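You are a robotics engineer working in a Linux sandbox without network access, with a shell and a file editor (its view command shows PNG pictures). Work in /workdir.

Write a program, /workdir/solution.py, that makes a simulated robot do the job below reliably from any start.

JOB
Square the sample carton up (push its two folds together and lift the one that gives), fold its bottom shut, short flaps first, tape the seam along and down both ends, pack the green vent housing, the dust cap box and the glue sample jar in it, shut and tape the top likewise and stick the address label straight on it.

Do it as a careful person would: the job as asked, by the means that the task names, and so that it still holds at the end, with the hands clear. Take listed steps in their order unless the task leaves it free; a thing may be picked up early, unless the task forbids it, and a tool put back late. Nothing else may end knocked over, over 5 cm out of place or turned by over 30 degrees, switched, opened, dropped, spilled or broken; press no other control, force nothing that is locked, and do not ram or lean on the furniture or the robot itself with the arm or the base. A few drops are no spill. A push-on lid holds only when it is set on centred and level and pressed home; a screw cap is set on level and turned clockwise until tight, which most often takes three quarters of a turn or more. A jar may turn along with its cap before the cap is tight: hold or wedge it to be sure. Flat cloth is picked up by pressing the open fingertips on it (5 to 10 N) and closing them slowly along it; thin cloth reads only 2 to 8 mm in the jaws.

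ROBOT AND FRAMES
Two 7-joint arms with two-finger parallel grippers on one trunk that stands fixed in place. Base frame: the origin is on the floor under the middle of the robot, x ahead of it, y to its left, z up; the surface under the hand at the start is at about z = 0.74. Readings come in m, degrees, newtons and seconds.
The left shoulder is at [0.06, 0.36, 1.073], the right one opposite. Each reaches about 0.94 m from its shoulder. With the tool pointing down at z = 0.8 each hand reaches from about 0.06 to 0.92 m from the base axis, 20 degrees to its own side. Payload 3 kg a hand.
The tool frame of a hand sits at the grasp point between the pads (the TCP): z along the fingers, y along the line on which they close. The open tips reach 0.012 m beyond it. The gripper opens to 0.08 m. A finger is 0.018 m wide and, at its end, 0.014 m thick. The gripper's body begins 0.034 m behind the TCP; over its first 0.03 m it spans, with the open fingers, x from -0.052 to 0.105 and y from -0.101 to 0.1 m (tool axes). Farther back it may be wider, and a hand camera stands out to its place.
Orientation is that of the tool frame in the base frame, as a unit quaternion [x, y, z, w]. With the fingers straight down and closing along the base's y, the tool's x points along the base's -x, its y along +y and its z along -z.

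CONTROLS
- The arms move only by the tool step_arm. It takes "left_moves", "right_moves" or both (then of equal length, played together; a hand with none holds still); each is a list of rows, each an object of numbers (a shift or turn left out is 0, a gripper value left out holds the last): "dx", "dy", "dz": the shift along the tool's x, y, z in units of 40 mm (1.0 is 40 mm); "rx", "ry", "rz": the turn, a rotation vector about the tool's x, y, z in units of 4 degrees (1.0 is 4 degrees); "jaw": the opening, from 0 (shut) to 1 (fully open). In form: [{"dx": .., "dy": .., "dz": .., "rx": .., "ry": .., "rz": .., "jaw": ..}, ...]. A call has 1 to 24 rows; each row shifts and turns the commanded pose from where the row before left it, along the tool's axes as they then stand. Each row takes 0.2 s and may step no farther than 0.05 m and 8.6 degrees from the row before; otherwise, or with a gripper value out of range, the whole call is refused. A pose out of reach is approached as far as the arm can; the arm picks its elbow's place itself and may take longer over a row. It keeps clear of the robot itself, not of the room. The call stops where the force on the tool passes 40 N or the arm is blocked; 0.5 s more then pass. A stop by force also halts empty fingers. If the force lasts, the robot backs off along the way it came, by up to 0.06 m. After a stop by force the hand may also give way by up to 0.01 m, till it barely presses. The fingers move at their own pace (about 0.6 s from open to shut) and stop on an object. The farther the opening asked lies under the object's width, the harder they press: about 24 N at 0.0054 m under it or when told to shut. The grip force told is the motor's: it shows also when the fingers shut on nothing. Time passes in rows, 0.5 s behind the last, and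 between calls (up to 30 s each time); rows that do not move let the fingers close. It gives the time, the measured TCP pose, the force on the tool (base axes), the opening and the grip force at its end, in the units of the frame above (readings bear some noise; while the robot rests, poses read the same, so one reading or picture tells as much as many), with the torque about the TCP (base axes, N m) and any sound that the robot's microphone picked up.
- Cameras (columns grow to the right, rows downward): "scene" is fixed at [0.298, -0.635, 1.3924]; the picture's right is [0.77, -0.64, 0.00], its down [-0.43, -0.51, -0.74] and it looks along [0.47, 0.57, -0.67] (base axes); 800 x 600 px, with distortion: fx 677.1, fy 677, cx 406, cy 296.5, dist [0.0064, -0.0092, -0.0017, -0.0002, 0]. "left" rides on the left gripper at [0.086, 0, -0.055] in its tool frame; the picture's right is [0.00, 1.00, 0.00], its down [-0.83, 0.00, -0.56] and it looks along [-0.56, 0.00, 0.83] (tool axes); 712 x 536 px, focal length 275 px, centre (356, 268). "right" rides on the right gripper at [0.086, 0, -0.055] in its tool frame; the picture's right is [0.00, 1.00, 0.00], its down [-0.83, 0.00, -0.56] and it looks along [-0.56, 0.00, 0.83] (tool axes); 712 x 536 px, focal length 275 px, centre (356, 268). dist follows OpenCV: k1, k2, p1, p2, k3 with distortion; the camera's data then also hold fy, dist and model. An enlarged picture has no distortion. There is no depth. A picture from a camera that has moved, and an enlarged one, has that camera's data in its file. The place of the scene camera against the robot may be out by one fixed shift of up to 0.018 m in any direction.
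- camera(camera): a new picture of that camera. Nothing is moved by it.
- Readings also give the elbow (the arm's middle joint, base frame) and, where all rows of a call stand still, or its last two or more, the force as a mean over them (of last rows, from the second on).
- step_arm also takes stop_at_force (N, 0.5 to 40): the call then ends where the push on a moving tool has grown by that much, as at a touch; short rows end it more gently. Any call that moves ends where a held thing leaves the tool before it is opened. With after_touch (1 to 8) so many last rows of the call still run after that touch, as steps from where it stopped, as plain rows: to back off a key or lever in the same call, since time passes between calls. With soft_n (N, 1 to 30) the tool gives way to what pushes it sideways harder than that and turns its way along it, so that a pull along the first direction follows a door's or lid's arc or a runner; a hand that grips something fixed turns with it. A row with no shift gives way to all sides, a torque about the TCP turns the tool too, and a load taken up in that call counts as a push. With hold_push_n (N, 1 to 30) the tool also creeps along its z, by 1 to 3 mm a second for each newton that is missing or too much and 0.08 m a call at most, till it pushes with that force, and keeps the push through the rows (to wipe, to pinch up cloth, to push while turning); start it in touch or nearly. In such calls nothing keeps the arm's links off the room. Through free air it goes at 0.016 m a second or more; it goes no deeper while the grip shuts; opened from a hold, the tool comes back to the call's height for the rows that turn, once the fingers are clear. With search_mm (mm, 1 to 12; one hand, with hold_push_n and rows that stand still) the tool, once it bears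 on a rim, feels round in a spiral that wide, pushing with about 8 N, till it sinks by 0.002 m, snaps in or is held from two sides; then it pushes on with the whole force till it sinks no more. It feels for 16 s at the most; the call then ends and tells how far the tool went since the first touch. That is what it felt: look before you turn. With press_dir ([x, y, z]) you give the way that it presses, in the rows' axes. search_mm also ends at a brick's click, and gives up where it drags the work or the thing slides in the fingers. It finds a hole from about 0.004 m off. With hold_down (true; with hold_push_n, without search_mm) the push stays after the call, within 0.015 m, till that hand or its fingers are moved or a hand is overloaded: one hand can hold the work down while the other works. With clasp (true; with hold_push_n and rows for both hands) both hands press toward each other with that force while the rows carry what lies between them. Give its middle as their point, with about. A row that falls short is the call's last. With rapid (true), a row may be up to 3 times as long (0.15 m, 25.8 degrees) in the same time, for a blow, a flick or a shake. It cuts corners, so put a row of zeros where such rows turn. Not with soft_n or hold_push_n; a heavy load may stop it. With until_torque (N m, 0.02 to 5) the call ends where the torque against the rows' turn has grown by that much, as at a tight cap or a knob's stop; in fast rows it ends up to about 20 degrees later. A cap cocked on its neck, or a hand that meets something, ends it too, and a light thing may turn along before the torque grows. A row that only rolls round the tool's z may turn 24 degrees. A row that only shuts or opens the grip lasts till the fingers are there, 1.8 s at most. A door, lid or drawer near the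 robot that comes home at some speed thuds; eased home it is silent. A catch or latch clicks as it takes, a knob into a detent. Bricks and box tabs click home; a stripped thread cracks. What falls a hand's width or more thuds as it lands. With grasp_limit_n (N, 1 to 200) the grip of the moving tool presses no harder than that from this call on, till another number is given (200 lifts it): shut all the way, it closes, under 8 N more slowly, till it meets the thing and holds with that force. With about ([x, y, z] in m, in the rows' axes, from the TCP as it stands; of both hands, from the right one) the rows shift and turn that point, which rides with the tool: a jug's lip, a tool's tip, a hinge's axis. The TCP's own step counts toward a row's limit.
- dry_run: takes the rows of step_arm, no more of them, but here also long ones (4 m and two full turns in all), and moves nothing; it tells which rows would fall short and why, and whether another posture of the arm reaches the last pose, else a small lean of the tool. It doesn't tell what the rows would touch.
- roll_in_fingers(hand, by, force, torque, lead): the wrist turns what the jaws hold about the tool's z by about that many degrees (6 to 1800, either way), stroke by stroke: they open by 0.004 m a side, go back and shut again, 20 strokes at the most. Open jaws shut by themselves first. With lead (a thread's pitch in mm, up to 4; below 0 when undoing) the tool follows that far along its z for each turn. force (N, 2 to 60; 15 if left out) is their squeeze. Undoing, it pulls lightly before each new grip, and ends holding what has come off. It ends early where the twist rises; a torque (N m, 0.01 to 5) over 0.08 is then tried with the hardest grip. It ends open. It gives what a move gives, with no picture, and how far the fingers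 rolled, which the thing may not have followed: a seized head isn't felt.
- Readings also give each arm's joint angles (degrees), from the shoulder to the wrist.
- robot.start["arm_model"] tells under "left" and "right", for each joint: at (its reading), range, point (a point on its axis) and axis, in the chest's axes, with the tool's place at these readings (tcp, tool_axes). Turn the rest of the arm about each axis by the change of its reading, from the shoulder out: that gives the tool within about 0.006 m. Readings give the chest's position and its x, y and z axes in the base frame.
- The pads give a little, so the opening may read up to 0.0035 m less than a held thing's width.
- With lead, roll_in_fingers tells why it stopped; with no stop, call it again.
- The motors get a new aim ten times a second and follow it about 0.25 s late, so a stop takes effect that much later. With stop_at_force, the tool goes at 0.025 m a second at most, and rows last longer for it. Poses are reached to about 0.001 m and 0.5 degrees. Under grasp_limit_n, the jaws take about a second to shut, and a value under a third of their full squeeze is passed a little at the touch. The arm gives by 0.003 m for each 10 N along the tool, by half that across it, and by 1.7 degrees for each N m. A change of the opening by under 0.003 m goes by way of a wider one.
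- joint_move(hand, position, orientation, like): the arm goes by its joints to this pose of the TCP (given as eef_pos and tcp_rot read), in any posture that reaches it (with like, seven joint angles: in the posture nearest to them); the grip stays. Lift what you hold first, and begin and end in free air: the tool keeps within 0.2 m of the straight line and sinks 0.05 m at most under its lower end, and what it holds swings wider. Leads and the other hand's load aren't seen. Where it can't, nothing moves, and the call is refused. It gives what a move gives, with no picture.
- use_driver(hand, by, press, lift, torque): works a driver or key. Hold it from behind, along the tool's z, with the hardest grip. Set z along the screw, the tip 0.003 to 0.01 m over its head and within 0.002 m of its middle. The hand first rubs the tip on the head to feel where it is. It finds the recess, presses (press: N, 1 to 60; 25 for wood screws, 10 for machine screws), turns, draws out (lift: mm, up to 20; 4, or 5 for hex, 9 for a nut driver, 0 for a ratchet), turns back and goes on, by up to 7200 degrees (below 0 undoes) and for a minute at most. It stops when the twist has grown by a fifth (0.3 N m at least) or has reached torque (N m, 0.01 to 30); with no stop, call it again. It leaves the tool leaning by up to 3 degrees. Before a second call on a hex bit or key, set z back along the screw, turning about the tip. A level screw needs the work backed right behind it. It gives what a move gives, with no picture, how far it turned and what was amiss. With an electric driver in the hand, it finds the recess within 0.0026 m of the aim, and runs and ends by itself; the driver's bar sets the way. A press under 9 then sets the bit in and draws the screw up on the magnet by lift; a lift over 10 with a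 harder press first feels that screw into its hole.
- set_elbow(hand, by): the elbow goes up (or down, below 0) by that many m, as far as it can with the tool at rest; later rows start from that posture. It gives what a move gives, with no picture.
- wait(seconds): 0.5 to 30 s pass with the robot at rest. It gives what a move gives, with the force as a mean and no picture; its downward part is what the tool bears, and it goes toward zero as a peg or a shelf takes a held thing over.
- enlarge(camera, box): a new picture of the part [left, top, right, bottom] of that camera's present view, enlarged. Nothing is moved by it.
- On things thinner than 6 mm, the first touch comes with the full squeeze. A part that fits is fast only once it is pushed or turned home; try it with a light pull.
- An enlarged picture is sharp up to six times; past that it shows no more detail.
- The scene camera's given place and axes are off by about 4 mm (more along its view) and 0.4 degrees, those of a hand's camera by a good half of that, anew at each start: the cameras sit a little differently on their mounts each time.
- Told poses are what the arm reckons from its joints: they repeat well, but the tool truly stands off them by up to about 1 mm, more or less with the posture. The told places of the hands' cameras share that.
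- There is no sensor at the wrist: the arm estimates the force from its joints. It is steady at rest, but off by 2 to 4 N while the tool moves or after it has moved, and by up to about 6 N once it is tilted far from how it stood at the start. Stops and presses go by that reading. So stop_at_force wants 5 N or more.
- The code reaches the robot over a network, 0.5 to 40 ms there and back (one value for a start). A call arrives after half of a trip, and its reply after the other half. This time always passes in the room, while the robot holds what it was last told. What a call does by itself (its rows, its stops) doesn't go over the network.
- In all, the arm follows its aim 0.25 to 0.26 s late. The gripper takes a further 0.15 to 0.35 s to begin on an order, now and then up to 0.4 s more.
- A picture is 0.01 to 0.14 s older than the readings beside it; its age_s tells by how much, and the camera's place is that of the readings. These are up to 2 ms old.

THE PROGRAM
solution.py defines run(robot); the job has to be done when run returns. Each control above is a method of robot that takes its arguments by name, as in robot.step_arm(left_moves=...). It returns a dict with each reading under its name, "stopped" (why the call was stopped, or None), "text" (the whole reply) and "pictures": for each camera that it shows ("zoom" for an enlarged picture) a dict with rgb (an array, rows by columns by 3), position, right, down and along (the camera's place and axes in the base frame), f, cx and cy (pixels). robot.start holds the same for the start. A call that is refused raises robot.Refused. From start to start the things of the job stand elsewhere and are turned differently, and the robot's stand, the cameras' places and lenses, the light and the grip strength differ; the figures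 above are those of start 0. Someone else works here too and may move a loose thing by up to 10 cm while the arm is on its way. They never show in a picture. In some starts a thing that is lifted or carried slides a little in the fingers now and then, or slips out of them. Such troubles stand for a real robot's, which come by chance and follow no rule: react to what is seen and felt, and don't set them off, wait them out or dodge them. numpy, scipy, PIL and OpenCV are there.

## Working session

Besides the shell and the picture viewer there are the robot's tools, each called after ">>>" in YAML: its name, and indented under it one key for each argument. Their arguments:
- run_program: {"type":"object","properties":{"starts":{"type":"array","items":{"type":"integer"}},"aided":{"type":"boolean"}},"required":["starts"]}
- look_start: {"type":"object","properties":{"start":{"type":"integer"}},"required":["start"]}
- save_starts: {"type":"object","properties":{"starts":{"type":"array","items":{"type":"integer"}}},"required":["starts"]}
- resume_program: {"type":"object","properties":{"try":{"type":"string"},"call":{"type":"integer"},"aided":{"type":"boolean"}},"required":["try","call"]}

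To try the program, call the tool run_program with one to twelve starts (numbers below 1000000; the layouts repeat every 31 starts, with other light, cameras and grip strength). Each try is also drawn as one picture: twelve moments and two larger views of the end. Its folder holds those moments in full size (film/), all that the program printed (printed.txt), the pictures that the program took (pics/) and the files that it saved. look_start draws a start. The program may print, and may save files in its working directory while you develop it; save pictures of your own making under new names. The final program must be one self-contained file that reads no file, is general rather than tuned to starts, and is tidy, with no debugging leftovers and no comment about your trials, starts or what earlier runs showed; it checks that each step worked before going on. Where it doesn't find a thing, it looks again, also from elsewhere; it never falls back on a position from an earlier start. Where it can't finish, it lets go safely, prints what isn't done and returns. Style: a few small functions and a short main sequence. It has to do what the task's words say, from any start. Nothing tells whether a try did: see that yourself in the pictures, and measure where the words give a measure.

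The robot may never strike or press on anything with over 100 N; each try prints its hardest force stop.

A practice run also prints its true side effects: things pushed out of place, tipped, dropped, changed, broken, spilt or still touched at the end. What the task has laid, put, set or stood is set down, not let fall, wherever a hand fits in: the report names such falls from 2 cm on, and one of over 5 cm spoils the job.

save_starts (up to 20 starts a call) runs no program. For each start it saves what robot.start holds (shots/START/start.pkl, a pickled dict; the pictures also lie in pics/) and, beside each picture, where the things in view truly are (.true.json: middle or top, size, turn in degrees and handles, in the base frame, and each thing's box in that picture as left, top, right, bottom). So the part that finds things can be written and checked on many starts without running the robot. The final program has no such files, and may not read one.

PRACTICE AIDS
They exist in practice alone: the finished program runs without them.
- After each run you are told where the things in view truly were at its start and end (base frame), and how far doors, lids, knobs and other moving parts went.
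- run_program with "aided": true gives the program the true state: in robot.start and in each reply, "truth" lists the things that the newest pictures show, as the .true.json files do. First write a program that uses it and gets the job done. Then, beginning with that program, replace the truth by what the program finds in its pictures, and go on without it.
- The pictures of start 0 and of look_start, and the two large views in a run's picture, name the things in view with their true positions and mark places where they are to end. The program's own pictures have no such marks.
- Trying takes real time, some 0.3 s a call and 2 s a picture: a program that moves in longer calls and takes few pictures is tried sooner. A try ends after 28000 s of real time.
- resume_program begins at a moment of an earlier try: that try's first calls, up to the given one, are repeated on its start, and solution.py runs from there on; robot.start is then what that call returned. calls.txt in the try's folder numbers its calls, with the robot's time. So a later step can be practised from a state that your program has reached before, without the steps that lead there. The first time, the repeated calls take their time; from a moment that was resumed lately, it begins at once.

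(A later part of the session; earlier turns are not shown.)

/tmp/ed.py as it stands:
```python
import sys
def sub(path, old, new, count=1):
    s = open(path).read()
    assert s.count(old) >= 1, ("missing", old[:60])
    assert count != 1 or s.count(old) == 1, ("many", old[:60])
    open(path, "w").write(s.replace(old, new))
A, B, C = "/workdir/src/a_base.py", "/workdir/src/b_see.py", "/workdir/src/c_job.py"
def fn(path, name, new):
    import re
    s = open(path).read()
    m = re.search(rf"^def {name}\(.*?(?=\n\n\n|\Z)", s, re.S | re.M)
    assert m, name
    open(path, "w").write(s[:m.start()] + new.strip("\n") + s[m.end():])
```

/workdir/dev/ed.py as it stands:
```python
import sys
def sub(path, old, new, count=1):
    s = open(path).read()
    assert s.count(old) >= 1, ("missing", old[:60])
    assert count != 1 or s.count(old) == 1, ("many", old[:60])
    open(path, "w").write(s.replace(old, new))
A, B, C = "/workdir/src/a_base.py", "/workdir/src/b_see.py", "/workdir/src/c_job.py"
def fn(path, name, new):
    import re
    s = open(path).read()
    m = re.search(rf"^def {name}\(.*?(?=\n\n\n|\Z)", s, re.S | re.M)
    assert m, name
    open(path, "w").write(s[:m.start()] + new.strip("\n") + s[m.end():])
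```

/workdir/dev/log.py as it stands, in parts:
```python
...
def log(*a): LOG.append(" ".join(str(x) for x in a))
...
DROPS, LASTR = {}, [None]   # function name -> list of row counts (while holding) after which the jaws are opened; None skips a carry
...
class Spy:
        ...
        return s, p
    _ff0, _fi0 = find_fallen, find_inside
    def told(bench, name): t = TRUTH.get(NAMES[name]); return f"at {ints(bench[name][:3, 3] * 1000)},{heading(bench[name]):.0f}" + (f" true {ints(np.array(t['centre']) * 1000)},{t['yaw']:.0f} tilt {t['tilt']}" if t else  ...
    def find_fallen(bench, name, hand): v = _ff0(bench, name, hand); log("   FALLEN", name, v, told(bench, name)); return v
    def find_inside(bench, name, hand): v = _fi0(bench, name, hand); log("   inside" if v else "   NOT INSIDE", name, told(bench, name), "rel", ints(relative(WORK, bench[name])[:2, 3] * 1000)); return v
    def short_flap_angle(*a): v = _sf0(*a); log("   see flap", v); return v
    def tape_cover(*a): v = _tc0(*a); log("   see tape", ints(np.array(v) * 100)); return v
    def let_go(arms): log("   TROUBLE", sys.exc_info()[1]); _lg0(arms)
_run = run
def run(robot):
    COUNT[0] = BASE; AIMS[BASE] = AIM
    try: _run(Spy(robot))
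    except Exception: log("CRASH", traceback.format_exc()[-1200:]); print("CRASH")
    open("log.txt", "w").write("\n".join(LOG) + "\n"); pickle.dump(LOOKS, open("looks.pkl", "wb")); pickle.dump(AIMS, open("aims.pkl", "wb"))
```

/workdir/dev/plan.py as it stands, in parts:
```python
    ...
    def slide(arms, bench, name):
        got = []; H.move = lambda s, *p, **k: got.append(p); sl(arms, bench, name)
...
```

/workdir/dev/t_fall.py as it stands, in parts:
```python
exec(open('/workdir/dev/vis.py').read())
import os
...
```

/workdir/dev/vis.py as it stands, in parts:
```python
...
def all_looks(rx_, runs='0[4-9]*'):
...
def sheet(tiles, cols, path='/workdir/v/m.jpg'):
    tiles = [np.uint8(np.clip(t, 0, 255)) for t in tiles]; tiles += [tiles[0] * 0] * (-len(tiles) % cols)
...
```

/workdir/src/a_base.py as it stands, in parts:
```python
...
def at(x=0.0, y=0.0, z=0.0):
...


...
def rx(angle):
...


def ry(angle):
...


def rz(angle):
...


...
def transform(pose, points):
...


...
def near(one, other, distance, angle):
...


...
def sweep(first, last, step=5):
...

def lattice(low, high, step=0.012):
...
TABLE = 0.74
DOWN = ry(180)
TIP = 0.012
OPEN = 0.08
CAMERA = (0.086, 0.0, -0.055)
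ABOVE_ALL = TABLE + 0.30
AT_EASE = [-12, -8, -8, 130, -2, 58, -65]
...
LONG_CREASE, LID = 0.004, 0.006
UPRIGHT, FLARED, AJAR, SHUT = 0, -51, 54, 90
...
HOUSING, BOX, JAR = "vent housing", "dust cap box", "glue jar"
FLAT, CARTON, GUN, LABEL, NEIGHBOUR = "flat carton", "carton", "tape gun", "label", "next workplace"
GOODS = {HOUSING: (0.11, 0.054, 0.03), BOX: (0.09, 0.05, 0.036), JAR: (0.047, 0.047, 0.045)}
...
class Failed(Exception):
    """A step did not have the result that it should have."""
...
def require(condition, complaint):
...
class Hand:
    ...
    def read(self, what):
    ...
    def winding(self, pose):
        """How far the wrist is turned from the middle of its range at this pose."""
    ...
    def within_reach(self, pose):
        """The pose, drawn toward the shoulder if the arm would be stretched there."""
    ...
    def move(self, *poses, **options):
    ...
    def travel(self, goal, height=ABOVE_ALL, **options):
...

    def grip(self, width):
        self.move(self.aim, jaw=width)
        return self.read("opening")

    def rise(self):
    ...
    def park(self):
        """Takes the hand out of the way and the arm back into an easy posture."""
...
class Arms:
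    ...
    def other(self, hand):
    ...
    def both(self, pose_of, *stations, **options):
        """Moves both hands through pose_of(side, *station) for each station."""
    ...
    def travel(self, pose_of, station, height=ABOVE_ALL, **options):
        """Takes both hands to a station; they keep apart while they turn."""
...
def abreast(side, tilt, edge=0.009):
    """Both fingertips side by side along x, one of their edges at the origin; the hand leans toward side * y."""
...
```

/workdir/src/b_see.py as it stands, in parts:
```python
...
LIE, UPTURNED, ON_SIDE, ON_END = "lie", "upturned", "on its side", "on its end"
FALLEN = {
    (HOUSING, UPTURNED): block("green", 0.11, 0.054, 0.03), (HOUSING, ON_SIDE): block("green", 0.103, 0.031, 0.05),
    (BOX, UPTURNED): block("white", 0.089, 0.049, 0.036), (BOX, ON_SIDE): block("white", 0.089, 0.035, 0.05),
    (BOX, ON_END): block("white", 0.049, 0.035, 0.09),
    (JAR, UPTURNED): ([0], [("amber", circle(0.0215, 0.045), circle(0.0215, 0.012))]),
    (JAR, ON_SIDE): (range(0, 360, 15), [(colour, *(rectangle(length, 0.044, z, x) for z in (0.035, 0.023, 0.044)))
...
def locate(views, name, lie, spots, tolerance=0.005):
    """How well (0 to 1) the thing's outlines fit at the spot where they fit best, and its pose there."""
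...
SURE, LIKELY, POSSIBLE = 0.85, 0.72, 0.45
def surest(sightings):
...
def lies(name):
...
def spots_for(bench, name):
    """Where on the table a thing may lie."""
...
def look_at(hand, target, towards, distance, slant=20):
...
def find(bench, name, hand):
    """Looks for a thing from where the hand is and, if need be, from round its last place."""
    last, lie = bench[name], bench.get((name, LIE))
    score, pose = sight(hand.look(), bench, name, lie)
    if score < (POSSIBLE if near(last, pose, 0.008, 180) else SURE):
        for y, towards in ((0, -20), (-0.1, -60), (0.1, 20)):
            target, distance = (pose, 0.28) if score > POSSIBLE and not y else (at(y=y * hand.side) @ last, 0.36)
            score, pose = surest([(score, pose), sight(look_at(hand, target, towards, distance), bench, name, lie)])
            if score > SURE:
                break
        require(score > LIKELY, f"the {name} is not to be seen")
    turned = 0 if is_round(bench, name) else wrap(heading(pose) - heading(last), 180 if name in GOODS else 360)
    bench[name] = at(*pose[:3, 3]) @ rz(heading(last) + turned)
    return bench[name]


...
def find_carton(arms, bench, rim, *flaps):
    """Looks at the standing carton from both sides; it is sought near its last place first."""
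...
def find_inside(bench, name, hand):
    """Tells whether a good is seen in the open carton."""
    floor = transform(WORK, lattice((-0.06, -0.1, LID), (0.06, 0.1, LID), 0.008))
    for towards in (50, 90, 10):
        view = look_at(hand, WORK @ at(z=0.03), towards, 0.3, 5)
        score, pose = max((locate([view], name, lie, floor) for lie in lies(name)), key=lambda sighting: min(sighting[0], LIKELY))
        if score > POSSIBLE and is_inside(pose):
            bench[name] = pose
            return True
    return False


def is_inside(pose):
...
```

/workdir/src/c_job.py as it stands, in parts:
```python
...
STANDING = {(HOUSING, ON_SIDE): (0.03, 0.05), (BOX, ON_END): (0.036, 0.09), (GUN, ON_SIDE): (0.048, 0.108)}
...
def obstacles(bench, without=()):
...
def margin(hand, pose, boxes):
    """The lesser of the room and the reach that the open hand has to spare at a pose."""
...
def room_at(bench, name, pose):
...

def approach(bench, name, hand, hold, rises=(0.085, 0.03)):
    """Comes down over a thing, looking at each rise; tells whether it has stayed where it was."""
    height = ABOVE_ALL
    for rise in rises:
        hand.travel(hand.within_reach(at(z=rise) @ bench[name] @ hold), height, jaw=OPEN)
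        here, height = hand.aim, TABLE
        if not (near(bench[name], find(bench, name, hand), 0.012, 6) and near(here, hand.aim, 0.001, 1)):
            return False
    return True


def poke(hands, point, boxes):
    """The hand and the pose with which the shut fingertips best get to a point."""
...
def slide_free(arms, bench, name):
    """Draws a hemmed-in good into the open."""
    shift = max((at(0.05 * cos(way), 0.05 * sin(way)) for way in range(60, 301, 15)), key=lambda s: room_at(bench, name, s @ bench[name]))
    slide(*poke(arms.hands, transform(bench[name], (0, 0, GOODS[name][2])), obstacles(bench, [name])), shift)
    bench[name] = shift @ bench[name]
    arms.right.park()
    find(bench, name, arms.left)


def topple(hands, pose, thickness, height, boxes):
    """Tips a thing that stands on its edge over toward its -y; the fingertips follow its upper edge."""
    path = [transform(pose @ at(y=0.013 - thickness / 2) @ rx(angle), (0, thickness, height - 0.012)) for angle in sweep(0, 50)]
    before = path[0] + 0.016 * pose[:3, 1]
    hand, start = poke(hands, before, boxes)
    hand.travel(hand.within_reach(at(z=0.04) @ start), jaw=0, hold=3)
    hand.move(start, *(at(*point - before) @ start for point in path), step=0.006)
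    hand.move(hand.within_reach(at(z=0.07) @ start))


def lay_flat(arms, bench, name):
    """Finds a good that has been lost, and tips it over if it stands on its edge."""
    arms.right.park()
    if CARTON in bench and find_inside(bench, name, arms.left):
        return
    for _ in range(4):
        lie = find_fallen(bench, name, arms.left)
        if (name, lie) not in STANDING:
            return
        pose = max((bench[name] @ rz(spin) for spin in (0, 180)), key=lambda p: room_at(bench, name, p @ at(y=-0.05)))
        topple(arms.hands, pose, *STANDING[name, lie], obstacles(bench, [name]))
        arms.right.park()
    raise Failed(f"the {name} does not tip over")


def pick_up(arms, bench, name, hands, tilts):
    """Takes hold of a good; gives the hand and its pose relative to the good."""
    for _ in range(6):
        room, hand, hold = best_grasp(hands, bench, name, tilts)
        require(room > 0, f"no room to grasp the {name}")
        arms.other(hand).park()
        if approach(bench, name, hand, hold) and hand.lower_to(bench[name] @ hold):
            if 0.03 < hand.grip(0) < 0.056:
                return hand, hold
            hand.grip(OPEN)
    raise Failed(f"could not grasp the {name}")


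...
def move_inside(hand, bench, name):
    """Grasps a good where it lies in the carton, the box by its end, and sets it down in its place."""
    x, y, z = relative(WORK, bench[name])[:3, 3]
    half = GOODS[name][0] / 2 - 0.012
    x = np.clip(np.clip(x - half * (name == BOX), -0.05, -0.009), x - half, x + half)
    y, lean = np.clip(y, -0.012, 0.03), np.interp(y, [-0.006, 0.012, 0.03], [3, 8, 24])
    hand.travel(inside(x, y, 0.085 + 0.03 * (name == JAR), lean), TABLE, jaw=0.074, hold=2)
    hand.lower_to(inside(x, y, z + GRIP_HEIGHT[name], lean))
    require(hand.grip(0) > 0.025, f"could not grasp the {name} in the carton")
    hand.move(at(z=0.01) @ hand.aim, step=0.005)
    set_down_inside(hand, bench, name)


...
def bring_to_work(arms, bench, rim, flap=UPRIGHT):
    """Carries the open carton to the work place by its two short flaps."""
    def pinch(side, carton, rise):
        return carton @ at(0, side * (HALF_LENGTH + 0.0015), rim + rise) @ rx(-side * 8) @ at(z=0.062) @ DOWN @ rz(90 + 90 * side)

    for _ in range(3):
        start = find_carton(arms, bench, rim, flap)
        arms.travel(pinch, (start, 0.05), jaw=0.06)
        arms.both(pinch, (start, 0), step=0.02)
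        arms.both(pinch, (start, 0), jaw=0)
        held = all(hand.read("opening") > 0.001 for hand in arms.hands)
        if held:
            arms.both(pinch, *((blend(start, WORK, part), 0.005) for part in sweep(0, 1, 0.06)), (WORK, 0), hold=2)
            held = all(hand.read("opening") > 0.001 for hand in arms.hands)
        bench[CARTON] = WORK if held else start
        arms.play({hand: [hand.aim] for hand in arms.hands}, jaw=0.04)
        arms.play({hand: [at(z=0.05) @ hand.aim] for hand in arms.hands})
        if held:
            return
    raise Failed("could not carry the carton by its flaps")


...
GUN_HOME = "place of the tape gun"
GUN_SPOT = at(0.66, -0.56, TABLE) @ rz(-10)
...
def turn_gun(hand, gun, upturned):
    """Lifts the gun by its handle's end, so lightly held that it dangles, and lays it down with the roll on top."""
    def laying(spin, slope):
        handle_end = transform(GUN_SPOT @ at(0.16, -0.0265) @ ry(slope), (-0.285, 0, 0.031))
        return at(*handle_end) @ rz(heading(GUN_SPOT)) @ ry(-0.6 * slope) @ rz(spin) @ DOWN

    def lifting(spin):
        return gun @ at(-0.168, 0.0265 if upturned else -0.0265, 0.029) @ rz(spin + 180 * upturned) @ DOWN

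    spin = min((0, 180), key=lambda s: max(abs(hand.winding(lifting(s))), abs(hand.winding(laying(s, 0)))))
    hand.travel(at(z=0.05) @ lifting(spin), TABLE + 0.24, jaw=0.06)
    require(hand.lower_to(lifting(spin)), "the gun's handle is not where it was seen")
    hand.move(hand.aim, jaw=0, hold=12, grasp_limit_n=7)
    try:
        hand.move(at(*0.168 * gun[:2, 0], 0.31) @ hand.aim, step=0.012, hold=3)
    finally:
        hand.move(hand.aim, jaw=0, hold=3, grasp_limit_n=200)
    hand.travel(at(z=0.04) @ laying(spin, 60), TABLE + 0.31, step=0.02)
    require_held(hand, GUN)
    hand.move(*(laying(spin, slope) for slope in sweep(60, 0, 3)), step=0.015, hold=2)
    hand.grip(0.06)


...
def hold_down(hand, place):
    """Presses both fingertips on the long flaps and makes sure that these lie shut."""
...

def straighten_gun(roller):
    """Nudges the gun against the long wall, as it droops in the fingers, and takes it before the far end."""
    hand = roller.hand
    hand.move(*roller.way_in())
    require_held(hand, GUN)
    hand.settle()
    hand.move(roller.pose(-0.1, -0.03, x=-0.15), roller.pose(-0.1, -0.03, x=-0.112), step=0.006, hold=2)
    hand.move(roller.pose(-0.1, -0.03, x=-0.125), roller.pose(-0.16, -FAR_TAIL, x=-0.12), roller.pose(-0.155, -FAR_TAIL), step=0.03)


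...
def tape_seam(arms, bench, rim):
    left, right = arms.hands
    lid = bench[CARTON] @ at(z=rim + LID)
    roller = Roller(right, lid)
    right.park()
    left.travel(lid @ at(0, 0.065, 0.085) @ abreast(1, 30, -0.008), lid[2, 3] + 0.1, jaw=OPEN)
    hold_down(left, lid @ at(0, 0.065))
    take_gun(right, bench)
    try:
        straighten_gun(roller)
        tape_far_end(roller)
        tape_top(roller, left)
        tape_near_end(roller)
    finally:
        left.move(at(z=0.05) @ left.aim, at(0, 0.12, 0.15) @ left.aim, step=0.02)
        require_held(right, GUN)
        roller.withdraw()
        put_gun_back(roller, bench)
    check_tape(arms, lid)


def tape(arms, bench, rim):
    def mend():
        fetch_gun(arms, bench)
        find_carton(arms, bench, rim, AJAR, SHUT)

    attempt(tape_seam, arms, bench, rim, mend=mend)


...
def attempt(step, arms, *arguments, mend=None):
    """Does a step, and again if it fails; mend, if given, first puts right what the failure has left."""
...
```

```bash
cd /workdir && python3 - <<'E'
import re,glob,numpy as np,collections
S=collections.defaultdict(list)
for f in glob.glob('runs/07[69]*/log.txt'):
    z=None
    for l in open(f):
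        m=re.match(r'#\d+ \d+s travel<approach [LR]\[\d+,-?\d+,(\d+)\]',l)
        if m: z=int(m[1]); continue
        m=re.match(r'   see (.*?) (\d\.\d\d) at .* err (-?\d+),(-?\d+),(-?\d+)',l)
        if m and z: S[m[1],z>835].append((float(m[2]),abs(int(m[3])),abs(int(m[4]))))
        z=None
for k,v in sorted(S.items()):
    v=np.array(v); print(k,len(v),'score',np.percentile(v[:,0],[0,10,50]),'ex',np.percentile(v[:,1],[50,90,100]),'ey',np.percentile(v[:,2],[50,90,100]))
E
./fl 079_start154 186 224 '.' | cut -c1-130; ./fl 079_start155 300 410 'straighten|topple|slide|turn_gun' | cut -c1-150 | head -60
```

```text
('dust cap box', False) 26 score [0.18  0.64  0.885] ex [ 1.  2. 60.] ey [1. 1. 2.]
('dust cap box', True) 30 score [0.18  0.799 0.975] ex [  1.   2. 251.] ey [  1.    2.1 192. ]
('glue jar', False) 39 score [0.57 1.   1.  ] ex [1.  1.2 5. ] ey [0. 1. 5.]
('glue jar', True) 41 score [0.61 1.   1.  ] ex [  0.   1. 206.] ey [ 1.  2. 59.]
('tape gun', False) 37 score [0.71 0.73 0.75] ex [1. 3. 3.] ey [1. 2. 2.]
('tape gun', True) 37 score [0.81 0.85 0.85] ex [1. 2. 3.] ey [2.  2.4 3. ]
('vent housing', False) 38 score [0.79  0.804 0.98 ] ex [1. 4. 8.] ey [0. 1. 4.]
('vent housing', True) 38 score [0.82  0.971 1.   ] ex [1. 2. 4.] ey [0. 1. 2.]
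#186 430s travel R[520,-560,1059] e0,0,-1 F-1,1,-1 o80.0
#187 434s travel L[622,171,859] e1,0,1 F-1,0,1 o80.0
  187 see dust cap box 622,171,-32 err 0,-1,-1 | 1.00
#189 435s travel L[622,171,804] e0,0,1 F0,1,1 o80.0
  189 see dust cap box 622,171,-31 err -1,-1,-0 | 1.00
#191 437s lower_to L[622,171,773] e0,0,0 F-2,0,1 o80.0
#192 439s grip L[622,171,773] e0,0,0 F0,1,0 o48.4
   ! 193 travel<carry_in heard: thud stopped in row 11 (left hand): the held thing left the tool
#193 442s travel L[642,139,949] e0,0,0 F-1,2,1 o0.0
   TROUBLE stopped in row 11 (left hand): the held thing left the tool
#194 443s grip L[642,140,949] e0,0,0 F0,1,1 o20.1
#195 444s rise L[642,140,1040] e0,1,0 F-1,0,1 o20.1
#196 445s grip R[519,-560,1060] e-1,0,1 F-1,0,0 o80.0
#197 446s rise R[519,-560,1060] e-1,0,1 F-1,0,0 o80.0
#198 448s travel L[519,520,1060] e-1,0,0 F0,0,-1 o20.1
#199 449s travel R[520,-560,1061] e-1,0,1 F-1,1,0 o80.0
#200 450s travel R[519,-560,1060] e-1,0,0 F0,1,0 o80.0
#201 454s travel L[667,-120,989] e3,1,-4 F-1,1,1 o80.0
#203 456s travel L[645,-118,994] e0,0,1 F0,1,0 o80.0
#205 459s travel L[631,-106,994] e0,1,0 F0,0,0 o80.0
   inside dust cap box at 565,-149,746,70 true 620,151,758,-53 tilt 0 rel -17,79
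   ! 207 travel<move_inside left hand out of reach, approached as far as the arm can: row 11 (row 11: the arm is stretched; short 
#207 462s travel L[596,-194,824] e0,0,0 F-1,1,0 o74.1
   TROUBLE a pose is out of reach
#208 463s grip L[597,-193,824] e1,1,0 F0,1,0 o80.0
#209 466s rise L[576,-171,1040] e1,1,-1 F-1,1,0 o80.0
#210 466s grip R[520,-560,1060] e1,0,-1 F-1,0,-1 o80.0
#211 467s rise R[520,-560,1060] e1,0,-1 F-1,0,-1 o80.0
#212 472s travel L[519,521,1057] e-1,1,-3 F-1,0,1 o80.0
#213 473s travel R[521,-560,1060] e1,0,0 F0,-1,-1 o80.0
#214 474s travel R[520,-560,1060] e0,0,0 F0,0,0 o80.0
#215 478s travel L[665,-122,992] e1,-1,-1 F0,1,0 o80.0
#217 480s travel L[645,-117,993] e0,0,0 F1,1,0 o80.0
#219 483s travel L[631,-106,993] e0,1,0 F0,0,0 o80.0
   inside dust cap box at 565,-151,746,85 true 620,151,758,-53 tilt 0 rel -19,79
#221 487s travel L[598,-196,825] e-2,1,0 F-1,1,1 o74.1
   ! 222 lower_to<move_inside left hand out of reach, approached as far as the arm can: row 1 (row 1: the arm is stretched; short 
#222 488s lower_to L[598,-196,825] e0,0,0 F-1,1,0 o74.1
   TROUBLE a pose is out of reach
#223 488s grip L[598,-196,825] e0,0,0 F-1,1,1 o80.0
#224 491s rise L[576,-173,1041] e0,1,1 F-1,1,0 o80.0
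   ! 303 straighten_gun<tape_seam stopped in row 20 (right hand): the held thing left the tool
#303 639s straighten_gun R[715,-379,995] e0,0,0 F-1,5,0 o0.0
   TROUBLE the tape gun has slipped out of the fingers
   JOINT_MOVE 310 left -11,-10,-8,131,-2,58,-63
   FALLEN tape gun on its side at 764,-320,740,-122 true 789,-280,789,-121 tilt 90
#322 675s travel R[809,-348,888] e0,0,0 F0,0,-1 o0.0
#324 682s topple R[718,-291,849] e0,1,-1 F1,0,0 o0.0
#325 683s topple R[809,-347,917] e0,1,-1 F1,0,0 o0.0
   FALLEN tape gun None at 729,-280,740,-133 true 747,-248,769,-134 tilt 0
#335 702s travel R[729,-279,860] e0,0,0 F1,0,1 o0.0
   ! 336 slide<fetch_gun stopped in row 19 (right hand): the force on the tool changed by as much as was asked
#336 706s slide R[729,-278,812] e0,0,0 F0,0,4 o0.0
#339 720s slide R[657,-562,822] e-4,-4,3 F-1,1,0 o0.0
#340 721s slide R[656,-560,892] e-4,-2,4 F0,0,1 o79.8
   ! 341 travel<look_at right hand out of reach, approached as far as the arm can: row 7 (row 7: joint 7 at its end (1 is at the s
   TROUBLE a pose is out of reach
   ! 345 rise<let_go right hand out of reach, approached as far as the arm can: row 3 (row 3: joint 7 at its end (1 is at the shou
   ! 348 travel<park right hand out of reach, approached as far as the arm can: row 1 (row 1: joint 7 at its end (1 is at the shou
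   JOINT_MOVE 350 right -17,-7,-7,128,-1,58,-67
   FALLEN tape gun None at 734,-289,740,-128 true 749,-254,769,-128 tilt 0
#361 752s travel R[734,-290,860] e0,-1,-1 F0,0,0 o0.0
   ! 362 slide<fetch_gun stopped in row 8 (right hand): the force on the tool changed by as much as was asked
#362 755s slide R[734,-289,843] e0,0,0 F1,0,0 o0.0
#365 768s slide R[661,-562,850] e1,-1,0 F-1,-1,0 o0.0
#366 770s slide R[660,-561,921] e1,-1,0 F0,0,0 o80.1
   ! 367 travel<look_at right hand out of reach, approached as far as the arm can: row 5 (row 5: joint 7 at its end (1 is at the s
   TROUBLE a pose is out of reach
   ! 371 rise<let_go right hand out of reach, approached as far as the arm can: row 2 (row 2: joint 7 at its end (1 is at the shou
   ! 374 travel<park right hand out of reach, approached as far as the arm can: row 1 (row 1: joint 7 at its end (1 is at the shou
   JOINT_MOVE 376 right -14,-7,-9,129,-1,58,-67
   FALLEN tape gun None at 734,-288,740,-128 true 749,-254,769,-128 tilt 0
#387 802s travel R[735,-288,860] e1,0,-1 F0,1,0 o0.0
   ! 388 slide<fetch_gun stopped in row 7 (right hand): the force on the tool changed by as much as was asked
#388 804s slide R[734,-288,846] e0,0,0 F0,-1,1 o0.0
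#391 817s slide R[661,-560,858] e0,-1,5 F1,0,-1 o0.0
#392 818s slide R[662,-560,928] e1,0,4 F0,-1,0 o79.4
   ! 393 travel<look_at right hand out of reach, approached as far as the arm can: row 5 (row 5: joint 7 at its end (1 is at the s
   TROUBLE a pose is out of reach
   ! 397 rise<let_go right hand out of reach, approached as far as the arm can: row 3 (row 3: joint 7 at its end (1 is at the shou
   ! 400 travel<park right hand out of reach, approached as far as the arm can: row 1 (row 1: joint 7 at its end (1 is at the shou
   JOINT_MOVE 402 right -18,-7,-5,129,-1,59,-68
FAILED ['tape', 'attempt'] tape seam does not work
   TROUBLE tape seam does not work
```

```bash
cd /workdir && cat > /tmp/v.py <<'E'
exec(open('/workdir/dev/vis.py').read())
L=[l for l in all_looks('right','079_start155') if l['call']>310]; T=[]
for l in [L[i] for i in (1,3,5,7,9,11)]:
    im=cv2.imread(l['file'])[:,:,::-1].copy(); cv2.putText(im,str(l['call']),(5,25),0,.8,(0,255,255),2); T.append(cv2.resize(im,(480,361)))
sheet(T,3)
E
python3 /tmp/v.py; ./fl 079_start155 296 308 '.' | cut -c1-150; grep -E "^#(297|299|30[0-9]|31[0-9]|32[0-9]|33[0-9]|340) " runs/079_start155/log.txt | sed -E 's/ [0-9]+s .*\|//' | cut -c1-40 | tr '\n' ';'
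```

```text
#297 628s travel R[692,-547,822] e1,0,1 F0,1,0 o80.1
  297 see tape gun 763,-510,10 err 2,1,1 | 0.78
#299 629s take_gun R[692,-548,805] e0,0,-1 F0,1,0 o54.9
#300 631s lower_to R[692,-547,770] e0,1,-1 F-1,2,1 o54.9
#301 633s grip R[692,-548,771] e0,0,0 F-2,2,5 o22.0
#302 634s take_gun R[692,-548,820] e0,0,-1 F0,0,-5 o22.0
   ! 303 straighten_gun<tape_seam stopped in row 20 (right hand): the held thing left the tool
#303 639s straighten_gun R[715,-379,995] e0,0,0 F-1,5,0 o0.0
#304 642s tape_seam L[583,-19,1008] e-1,-1,11 F-1,-2,0 o79.8
   TROUBLE the tape gun has slipped out of the fingers
#305 643s grip L[583,-19,1008] e-1,-1,11 F-1,-2,0 o79.8
#306 644s rise L[584,-19,1050] e-1,-1,10 F-2,-1,1 o79.8
#307 645s grip R[715,-379,995] e0,0,0 F-1,5,1 o19.9
#308 646s rise R[715,-379,1039] e0,0,-1 F-3,5,1 o19.9
#297 c[613,-244,792 159 90] w89 b?,90,90;#299 c[613,-244,792 159 90] w89 b?,90,90;#300 c[613,-244,792 159 90] w89 b?,90,90;#301 c[613,-244,792 159 90] w89 b?,90,90;#302 c[613,-244,792 159 90] w89 b?,90,90;#303 c[613,-244,792 159 90] w89 b90,90,9;#304 c[613,-243,792 158 90] w89 b?,90,?,;#305 c[613,-243,792 158 90] w89 b?,90,?,;#306 c[613,-243,792 158 90] w89 b90,?,90;#307 c[613,-243,792 158 90] w89 b90,?,90;#308 c[613,-243,792 158 90] w89 b?,90,?,;#309 c[613,-243,792 158 90] w89 b90,?,90;#311 c[613,-243,792 158 90] w? b?,?,?,? ;#312 c[613,-243,792 158 90] w? b?,?,?,? ;#313 c[613,-243,792 158 90] w89 b?,?,?,?;#315 c[613,-243,792 158 90] w89 b90,?,90;#317 c[613,-243,792 158 90] w89 b90,?,90;#319 c[613,-243,792 158 90] w89 b90,?,90;#321 c[613,-243,792 158 90] w89 b90,?,90;#322 c[613,-243,792 158 90] w89 b90,?,90;#324 c[574,-197,792 159 90] w89 b90,?,90;#325 c[574,-197,792 159 90] w89 b90,?,90;#326 c[574,-197,792 159 90] w? b?,?,?,? ;#328 c[574,-197,792 159 90] w89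 b90,?,90;#330 c[574,-197,792 159 90] w89 b90,?,90;#332 c[574,-197,792 159 90] w89 b90,?,90;#334 c[574,-197,792 159 90] w89 b90,?,90;#335 c[574,-197,792 159 90] w89 b90,?,90;#336 c[574,-197,792 159 90] w89 b90,?,90;#339 c[568,-209,792 138 90] w89 b90,?,90;#340 c[568,-209,792 138 90] w89 b90,?,90;
```

View /workdir/v/m.jpg

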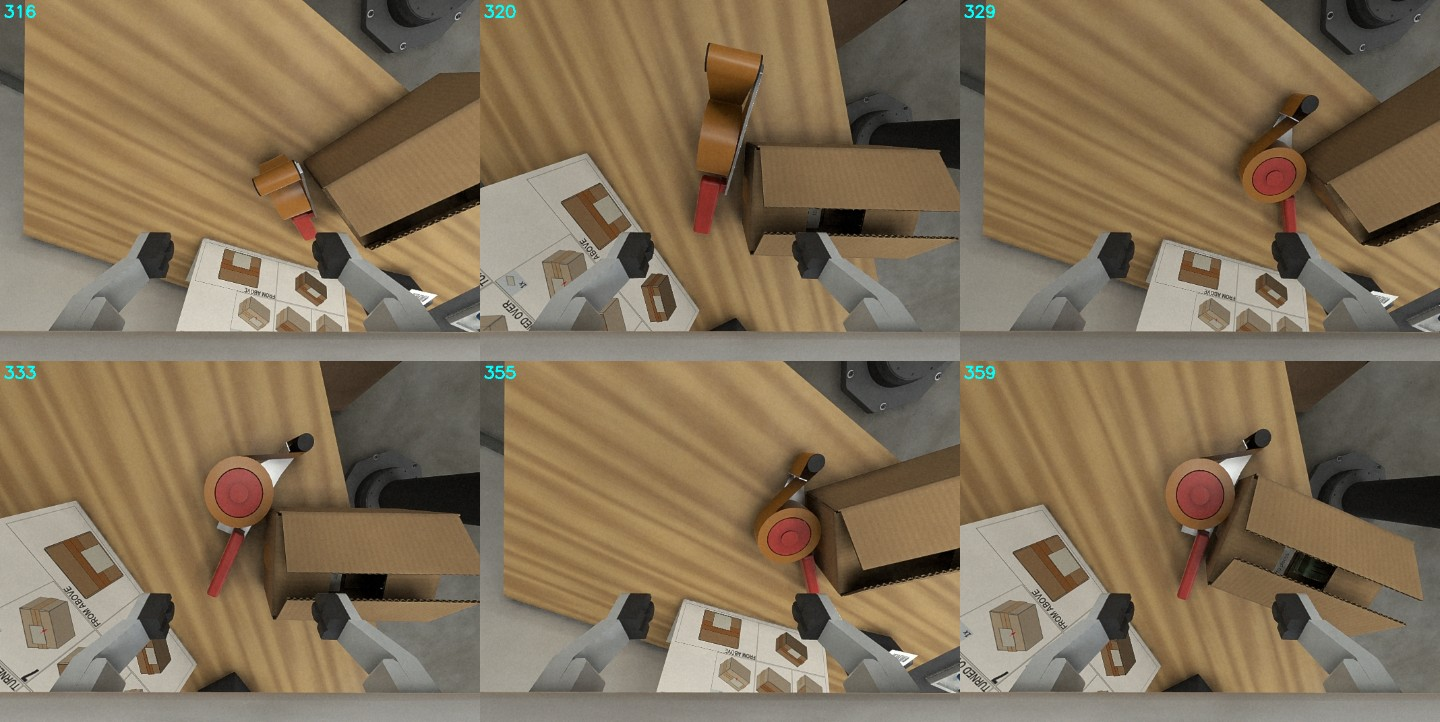

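```bash
cd /workdir && cat > /tmp/e.py <<'E'
exec(open('/workdir/dev/ed.py').read())
sub(A,'''    def grip(self, width):
        self.move(self.aim, jaw=width)
        return self.read("opening")
''','''    def open(self, width=OPEN):
        self.move(self.aim, jaw=width)
        return self.read("opening")

    def grip(self, force=FULL_GRIP):
        self.move(self.aim, jaw=0, hold=3, grasp_limit_n=force)
        return self.read("opening")
''')
sub(A,'OPEN = 0.08\n','OPEN = 0.08\nGENTLE_GRIP, FULL_GRIP = 24, 200\n')
import re
s=open(C).read()
s=s.replace('0.03 < hand.grip(0) < 0.056','0.03 < hand.grip(GENTLE_GRIP) < 0.056').replace('require(hand.grip(0) > 0.025','require(hand.grip(GENTLE_GRIP) > 0.025')
s=s.replace('.grip(0)','.grip()').replace('.grip(OPEN)','.open()')
s=re.sub(r'\.grip\((0\.\d+|width|min)',r'.open(\1',s)
s=s.replace('arms.both(pinch, (start, 0), jaw=0)','arms.both(pinch, (start, 0), jaw=0, grasp_limit_n=FULL_GRIP)')
s=s.replace('hand.move(hand.aim, jaw=0, hold=3, grasp_limit_n=200)','hand.grip()')
open(C,'w').write(s)
fn(C,'approach','''def approach(bench, name, hand, hold, rises=(0.085, 0.03)):
    """Comes down over a thing, looking at each rise; tells whether it has stayed where it was."""
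    places = [bench[name]]
    for rise, height in zip(rises, (ABOVE_ALL, TABLE)):
        hand.travel(hand.within_reach(at(z=rise) @ bench[name] @ hold), height, jaw=OPEN)
        here = hand.aim
        places.append(find(bench, name, hand))
        if not (near(*places[-2:], 0.012, 6) and near(here, hand.aim, 0.001, 1)):
            return False
    bench[name] = places[1]
    return True
''')
sub(B,'near(last, pose, 0.008, 180)','near(last, pose, 0.012, 180)')
fn(C,'poke','''def poke(hands, way, boxes):
    """The hand and the poses with which the shut fingertips best follow a way."""
    def ease(option):
        hand, poses = option
        return min(margin(hand, pose, boxes) - pose[2, 2] / 20 - abs(hand.winding(pose)) / 20000 for pose in poses)

    turns = [rz(spin) @ ry(tilt) @ DOWN @ at(z=-TIP) for tilt, spin in product((0, 25, -25), range(0, 360, 15))]
    hand, poses = max(product(hands, ([at(*point) @ tips for point in way] for tips in turns)), key=ease)
    hand.arms.other(hand).park()
    hand.travel(hand.within_reach(at(z=0.05) @ poses[0]), jaw=0, hold=3)
    return hand, poses
''')
fn(C,'slide','''def slide(hands, way, boxes, once_pressed=lambda: None):
    """Presses the shut fingertips on a thing's top and draws it along the table."""
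    hand, poses = poke(hands, way, boxes)
    hand.move(at(z=-0.006) @ poses[0], step=0.003, stop_at_force=6)
    pressed = at(z=(hand.pose() - poses[0])[2, 3] - 0.002)
    once_pressed()
    hand.move(*(pressed @ pose for pose in poses), at(z=0.01) @ pressed @ poses[-1], step=0.007)
    hand.move(hand.within_reach(at(z=0.07) @ hand.aim), jaw=OPEN, hold=2)
''')
sub(C,'''    slide(*poke(arms.hands, transform(bench[name], (0, 0, GOODS[name][2])), obstacles(bench, [name])), shift)
''','''    top = transform(bench[name], (0, 0, GOODS[name][2]))
    slide(arms.hands, [top, transform(shift, top)], obstacles(bench, [name]))
''')
fn(C,'topple','''def topple(hands, pose, thickness, height, boxes):
    """Tips a thing that stands on its edge over toward its -y; the fingertips follow its upper edge."""
    arc = [transform(pose @ at(y=0.013 - thickness / 2) @ rx(angle), (0, thickness, height - 0.012)) for angle in sweep(0, 50, 10)]
    hand, poses = poke(hands, [arc[0] + 0.016 * pose[:3, 1], *arc], boxes)
    hand.move(*poses, step=0.006)
    hand.rise()
''')
fn(C,'lay_flat','''def recover(arms, bench, name):
    """Finds a good that has been lost, and tips it over if it stands on its edge."""
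    for _ in range(4):
        arms.right.park()
        if not find_fallen(bench, name, arms.left):
            return require(CARTON in bench and find_inside(bench, name, arms.left), f"the {name} is not to be seen")
        size = STANDING.get((name, bench[name, LIE]))
        if not size or CARTON in bench and is_inside(bench[name]):
            return
        pose = max((bench[name] @ rz(spin) for spin in (0, 180)), key=lambda p: room_at(bench, name, p @ at(y=-0.05)))
        topple(arms.hands, pose, *size, obstacles(bench, [name]))
    raise Failed(f"the {name} does not tip over")
''')
s=open(C).read().replace('lay_flat','recover'); open(C,'w').write(s)
fn(B,'find_fallen','''def find_fallen(bench, name, hand):
    """Looks for a thing whichever way it lies, first over the table and then round it; tells whether it is seen."""
    def sighting(views, tolerance):
        return surest((*locate(views, name, lie, spots_for(bench, name), tolerance), lie) for lie in lies(name))

    hand.park()
    views = [look_at(hand, at(0.74, 0.33 * hand.side - 0.17 + y, TABLE), -30, 0.35, 15) for y in (-0.08, 0.08)]
    score, pose, _, view = surest((*sighting([view], 0.005), view) for view in views)
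    views = [view]
    for towards in (-110, -70):
        if score > 0.2:
            views.append(look_at(hand, pose, towards, 0.35, 0))
            score, pose, _ = sighting(views[-1:], 0.005)
    if score < (POSSIBLE if name == GUN else LIKELY):
        return False
    _, bench[name], bench[name, LIE] = sighting(views, 0.004 if name == GUN else 0.002)
    return True
''')
sub(B,'lattice((-0.06, -0.1, LID), (0.06, 0.1, LID), 0.008)','lattice((-0.06, -0.1, LID), (0.06, 0.1 if name == HOUSING else 0.035, LID), 0.008)')
fn(C,'fetch_gun','''def draw_gun_out(arms, top, lid):
    """Draws the gun away from the carton, which the other hand holds, into the open."""
    away, end = (top[0], GUN_SPOT[1, 3], top[2]), (*GUN_SPOT[:2, 3], top[2])
    carton = (at(z=TABLE - lid[2, 3]) @ lid, (0.17, 0.25, lid[2, 3] - TABLE + 0.03))
    slide([arms.right], [*np.linspace(top, away, 8), end], [carton], lambda: hold_shut(arms.left, lid))
    arms.left.park()


def fetch_gun(arms, bench, lid):
    """Finds the gun again and, if it has fallen, lays it so that it can be grasped."""
    hand = arms.right
    arms.left.park()
    for _ in range(8):
        require(find_fallen(bench, GUN, hand), "the tape gun is not to be seen")
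        gun, lie = bench[GUN], bench[GUN, LIE]
        if not lie and (near(gun, bench.get(GUN_HOME, gun), 0.05, 20) or near(gun, GUN_SPOT, 0.1, 30)):
            return
        if not near(gun, GUN_SPOT, 0.04, 180):
            draw_gun_out(arms, transform(gun, (0, 0, 0.108 if lie == ON_SIDE else 0.058)), lid)
        elif lie == ON_SIDE:
            topple([hand], gun @ rz(180 * (gun[0, 1] > 0.5)), *STANDING[GUN, lie], [])
        else:
            turn_gun(hand, gun, lie == UPTURNED)
    raise Failed("could not lay the tape gun ready")
''')
sub(C,'''def straighten_gun''','''def hold_shut(hand, lid):
    hand.travel(lid @ at(0, 0.065, 0.085) @ abreast(1, 30, -0.008), lid[2, 3] + 0.1, jaw=OPEN)
    hold_down(hand, lid @ at(0, 0.065))


def straighten_gun''')
sub(C,'''    left.travel(lid @ at(0, 0.065, 0.085) @ abreast(1, 30, -0.008), lid[2, 3] + 0.1, jaw=OPEN)
    hold_down(left, lid @ at(0, 0.065))
''','''    hold_shut(left, lid)
''')
fn(C,'tape','''def tape(arms, bench, rim):
    attempt(tape_seam, arms, bench, rim, mend=lambda: fetch_gun(arms, bench, find_carton(arms, bench, rim, AJAR, SHUT) @ at(z=rim + LID)))
''')
s=open('/workdir/dev/log.py').read().replace('log("   FALLEN", name, v, told','log("   FALLEN", name, v, bench.get((name, LIE)), told'); open('/workdir/dev/log.py','w').write(s)
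E
python3 /tmp/e.py; grep -n "grip(" src/*.py | cut -c1-140; grep -E "^#2[3-9][0-9] " runs/079_start151/log.txt | grep -o -E "^#[0-9]+|c\[[^]]*\]| [a-z_]+<[a-z_]+" | tr '\n' ' ' | sed 's/#/\n#/g' | awk '$3!=p {print; p=$3}' | head -30
```

```text
src/a_base.py:206:    def grip(self, force=FULL_GRIP):
src/c_job.py:154:            if 0.03 < hand.grip(GENTLE_GRIP) < 0.056:
src/c_job.py:232:    require(hand.grip(GENTLE_GRIP) > 0.025, f"could not grasp the {name} in the carton")
src/c_job.py:536:        hand.grip()
src/c_job.py:558:        hand.grip()
src/c_job.py:602:        if hand.lower_to(gun @ GUN_GRIP) and abs(hand.grip() - 0.022) < 0.005:
src/c_job.py:736:        hand.grip()
#230  bring_to_work<pack c[618,-237,792 158 90] 
#235  fold_short_flaps<fold_shut c[617,-237,792 159 90] 
#243  fold_long_flaps<fold_shut c[613,-245,792 158 90] 
#245  fold_long_flaps<fold_shut c[612,-245,792 158 90] 
#261  tape_far_end<tape_seam 
#268  tape_top<tape_seam c[612,-245,792 158 90] 
#274  tape_top<tape_seam 
#286  tape_seam<tape c[614,-246,792 158 90] 
```

```bash
cd /workdir && cat > /tmp/e.py <<'E'
exec(open('/workdir/dev/ed.py').read())
fn(C,'draw_gun_out','''def draw_gun_out(arms, top, shift, lid):
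    """Draws the gun away from the carton, which the other hand holds, into the open."""
    carton = (at(z=TABLE - lid[2, 3]) @ lid, (0.17, 0.25, lid[2, 3] - TABLE + 0.03))
    slide([arms.right], [*np.linspace(top, top + (0, shift[1], 0), 8), top + shift], [carton], lambda: hold_shut(arms.left, lid))
    arms.left.park()
''')
sub(C,'''        gun, lie = bench[GUN], bench[GUN, LIE]
''','''        gun, lie = bench[GUN], bench[GUN, LIE]
        shift = GUN_SPOT[:3, 3] - transform(gun, (-0.04, 0, 0))
''')
sub(C,'''        if not near(gun, GUN_SPOT, 0.04, 180):
            draw_gun_out(arms, transform(gun, (0, 0, 0.108 if lie == ON_SIDE else 0.058)), lid)''','''        if np.linalg.norm(shift) > 0.03:
            draw_gun_out(arms, transform(gun, (0, 0, 0.108) if lie == ON_SIDE else (-0.015, 0, 0.058)), shift, lid)''')
sub(C,'''    lid = bench[CARTON] @ at(z=rim + LID)
''','''    lid = find_lid(arms, bench, rim)
''')
sub(C,'find_carton(arms, bench, rim, AJAR, SHUT) @ at(z=rim + LID)))','find_lid(arms, bench, rim)))')
sub(B,'''def find_inside(''','''def find_lid(arms, bench, rim):
    return find_carton(arms, bench, rim, AJAR, SHUT) @ at(z=rim + LID)


def find_inside(''')
E
python3 /tmp/e.py; ./rs 079_start155 @308 8
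```

```text
runs/079_start155 call 308
```

>>> resume_program:
  try: "runs/079_start155"
  call: 308
  aided: true

```text
start 155: the program ran to its end; ended at 1064 s after 174 calls; force stops 0; side effects: none; picture: runs/080_start155/film.png
truly, at the start (base frame, m): sample carton middle [0.687, -0.116, 0.742], turned -81.0 degrees; green vent housing middle [0.735, 0.187, 0.755], turned 8.0 degrees; sample carton inside top [0.643, -0.123, 0.823], turned -81.0 degrees; dust cap box middle [0.666, 0.298, 0.758], turned 162.0 degrees; glue sample jar middle [0.674, 0.067, 0.762], turned 147.0 degrees; address label middle [0.888, 0.16, 0.815], turned -77.0 degrees; sample carton back bottom flap middle [0.621, -0.288, 0.751], turned to 0.0 degrees (shut 90.0, open 0.0); sample carton front bottom flap middle [0.596, -0.13, 0.742], turned to 0.0 degrees (shut 90.0, open 0.0); sample carton right bottom flap middle [0.631, -0.327, 0.745], turned to -0.0 degrees (shut 90.0, open 0.0); sample carton left bottom flap middle [0.594, -0.09, 0.748], turned to 0.0 degrees (shut 90.0, open 0.0); sample carton back wall middle [0.712, -0.274, 0.751], turned to 178.0 degrees (shut 90.0, open 0.0); sample carton right wall middle [0.718, -0.314, 0.745], turned to 2.0 degrees (shut 90.0, open 0.0); sample carton left wall middle [0.68, -0.076, 0.748], turned to 2.0 degrees (shut 90.0, open 0.0); label feeder middle [0.914, 0.166, 0.777], turned -77.0 degrees; sample carton back top flap middle [0.802, -0.26, 0.751], turned to 0.0 degrees (shut 90.0, open 0.0); sample carton front top flap middle [0.777, -0.102, 0.742], turned to 0.0 degrees (shut 90.0, open 0.0)
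truly, at the end (base frame, m): sample carton middle [0.614, -0.241, 0.792], turned 158.0 degrees; address label middle [0.888, 0.16, 0.815], turned -77.0 degrees; red tape gun middle [0.722, -0.507, 0.769], turned -111.0 degrees; sample carton front top flap middle [0.629, -0.204, 0.843], turned to 90.2 degrees (shut 90.0, open 0.0)
truly, parts that move: sample carton back bottom flap turns from 90 (shut) to 0 (open) degrees: 0 at the start, 0 to 90.3 on the way, 90 at the end; sample carton front bottom flap turns from 90 (shut) to 0 (open) degrees: 0 at the start, 0 to 90.3 on the way, 90 at the end; sample carton right bottom flap turns from 90 (shut) to 0 (open) degrees: -0 at the start, -7.7 to 148.5 on the way, 89.8 at the end; sample carton left bottom flap turns from 90 (shut) to 0 (open) degrees: 0 at the start, -8.6 to 144.7 on the way, 89.8 at the end; sample carton back wall turns from 90 (shut) to 0 (open) degrees: 178 at the start, 48.8 to 178 on the way, 91 at the end; sample carton right wall turns from 90 (shut) to 0 (open) degrees: 2 at the start, 2 to 131.2 on the way, 89 at the end; sample carton left wall turns from 90 (shut) to 0 (open) degrees: 2 at the start, 2 to 131.2 on the way, 89 at the end; sample carton back top flap turns from 90 (shut) to 0 (open) degrees: 0 at the start, -86.7 to 90.3 on the way, 90.3 at the end
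Trouble: the tape gun is not to be seen.
```

```bash
cd /workdir && ./fl 080_start155 300 500 'straighten|topple|slide|turn_gun|put_gun' | cut -c1-130 | head -70
```

```text
   see carton 0.70 off -6,-1,-1.9
   see carton 0.57 off -6,0,-1.5
  317 see tape gun 0,0,0 | 0.00
  319 see tape gun 843,-234,-123 | 0.17
  321 see tape gun 802,-322,-119 | 0.28
  323 see tape gun 728,-321,158 | 0.01
   TROUBLE the tape gun is not to be seen
   JOINT_MOVE 330 left -11,-10,-8,131,-1,58,-63
   see carton 0.73 off 0,1,0.2
   see carton 0.59 off 0,2,0.4
   FALLEN tape gun True on its side at 764,-319,740,-122 true 789,-280,789,-121 tilt 90
   ! 347 slide<draw_gun_out stopped in row 19 (right hand): the force on the tool changed by as much as was asked
#347 718s slide R[764,-319,860] e0,0,0 F1,0,0 o0.0
#353 739s slide R[639,-593,865] e0,1,-3 F1,0,-1 o0.0
#354 741s slide R[640,-594,935] e1,0,-3 F1,0,-1 o79.4
   FALLEN tape gun True on its side at 762,-322,740,-118 true 784,-282,789,-118 tilt 90
   ! 367 slide<draw_gun_out stopped in row 19 (right hand): the force on the tool changed by as much as was asked
#367 772s slide R[762,-322,860] e0,0,0 F-1,0,2 o0.0
#373 794s slide R[639,-595,867] e-2,0,0 F0,-2,-1 o0.0
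#374 795s slide R[640,-595,938] e-2,0,0 F-1,-1,0 o79.8
   FALLEN tape gun True on its side at 772,-366,740,-125 true 798,-327,789,-125 tilt 90
   ! 387 slide<draw_gun_out stopped in row 19 (right hand): the force on the tool changed by as much as was asked
#387 826s slide R[772,-365,859] e0,0,0 F-1,-1,1 o0.0
#393 847s slide R[635,-593,867] e-2,-1,0 F0,0,1 o0.0
#394 849s slide R[636,-593,937] e-1,-1,0 F-1,0,0 o80.1
   FALLEN tape gun True on its side at 779,-449,740,-118 true 802,-408,789,-118 tilt 90
   ! 407 slide<draw_gun_out stopped in row 19 (right hand): the force on the tool changed by as much as was asked
#407 879s slide R[779,-450,859] e0,0,0 F0,1,1 o0.0
#412 897s slide R[640,-595,866] e-1,0,-1 F0,-1,0 o0.0
#413 899s slide R[640,-595,936] e-2,0,-1 F1,-1,0 o79.4
   FALLEN tape gun True None at 714,-541,740,-112 true 719,-504,769,-112 tilt 0
   see carton 0.71 off 1,1,-0.4
   see carton 0.60 off 1,3,-0.2
  431 see tape gun 715,-543,-112 err 2,3,0 | 0.85
  433 see tape gun 713,-543,-112 err 2,1,-0 | 0.77
#440 954s straighten_gun R[706,-386,994] e0,0,-1 F-1,5,-4 o22.0
#441 958s straighten_gun R[722,-320,996] e0,-1,0 F-2,2,-4 o22.0
#442 960s straighten_gun R[816,-236,981] e0,0,1 F-1,4,-4 o22.0
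   ! 444 tape_far_end<tape_seam heard: rip
   ! 445 stick<tape_far_end heard: rip
   ! 446 stick<tape_far_end heard: rip
   ! 448 tape_top<tape_seam heard: rip
   ! 449 tape_top<tape_seam heard: rip, rip
   ! 453 tape_top<tape_seam heard: rip, rip, rip
   ! 454 tape_top<tape_seam heard: rip, rip, rip
   ! 455 tape_top<tape_seam heard: rip, rip
   ! 459 tape_near_end<tape_seam heard: rip
   ! 461 stick<tape_near_end heard: rip
   ! 462 stick<tape_near_end heard: rip
   ! 466 tape_near_end<tape_seam heard: snap
#471 1040s put_gun_back R[721,-463,822] e2,0,1 F0,-1,-4 o22.0
#472 1041s put_gun_back R[722,-463,785] e2,0,2 F-1,-2,-4 o22.0
#473 1043s put_gun_back R[721,-463,772] e2,0,1 F1,-1,-2 o22.0
#474 1044s open R[721,-463,772] e2,0,1 F0,-1,0 o54.9
#475 1045s put_gun_back R[720,-463,870] e1,0,0 F-1,-1,-1 o54.9
   see tape 99,100,100
   JOINT_MOVE 481 left -11,-10,-8,131,-2,58,-63
```

```bash
cd /workdir && cat > /tmp/e.py <<'E'
exec(open('/workdir/dev/ed.py').read())
sub(C,'(hand.pose() - poses[0])[2, 3] - 0.002)','(hand.pose() - poses[0])[2, 3] - 0.0035)')
sub(C,'''    hand = arms.right
    arms.left.park()
    for _ in range(8):''','''    hand, home = arms.right, bench.get(GUN_HOME, bench[GUN])
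    arms.left.park()
    for _ in range(10):''')
sub(C,'near(gun, bench.get(GUN_HOME, gun), 0.05, 20) or near(gun, GUN_SPOT, 0.1, 30)','near(gun, home, 0.05, 20) or near(gun, GUN_SPOT, 0.1, 85)')
E
python3 /tmp/e.py; cat > dev/x_drop.py <<'E'
_ch = choose
def choose(steps, arms, bench):
    rng = np.random.default_rng(int(abs(arms.left.aim[0, 3]) * 1e4) + int(arms.robot.start["pictures"]["left"]["rgb"].sum() % 1000))
    DROPS.update(straighten_gun=[int(rng.integers(3, 28)) + 55 * int(rng.integers(2))], carry_in=[int(rng.integers(5, 70)), int(rng.integers(5, 70))])
    log("   DROPS", DROPS); return _ch(steps, arms, bench)
E
./mk see dev/x_drop.py
```

```text
(no output)
```

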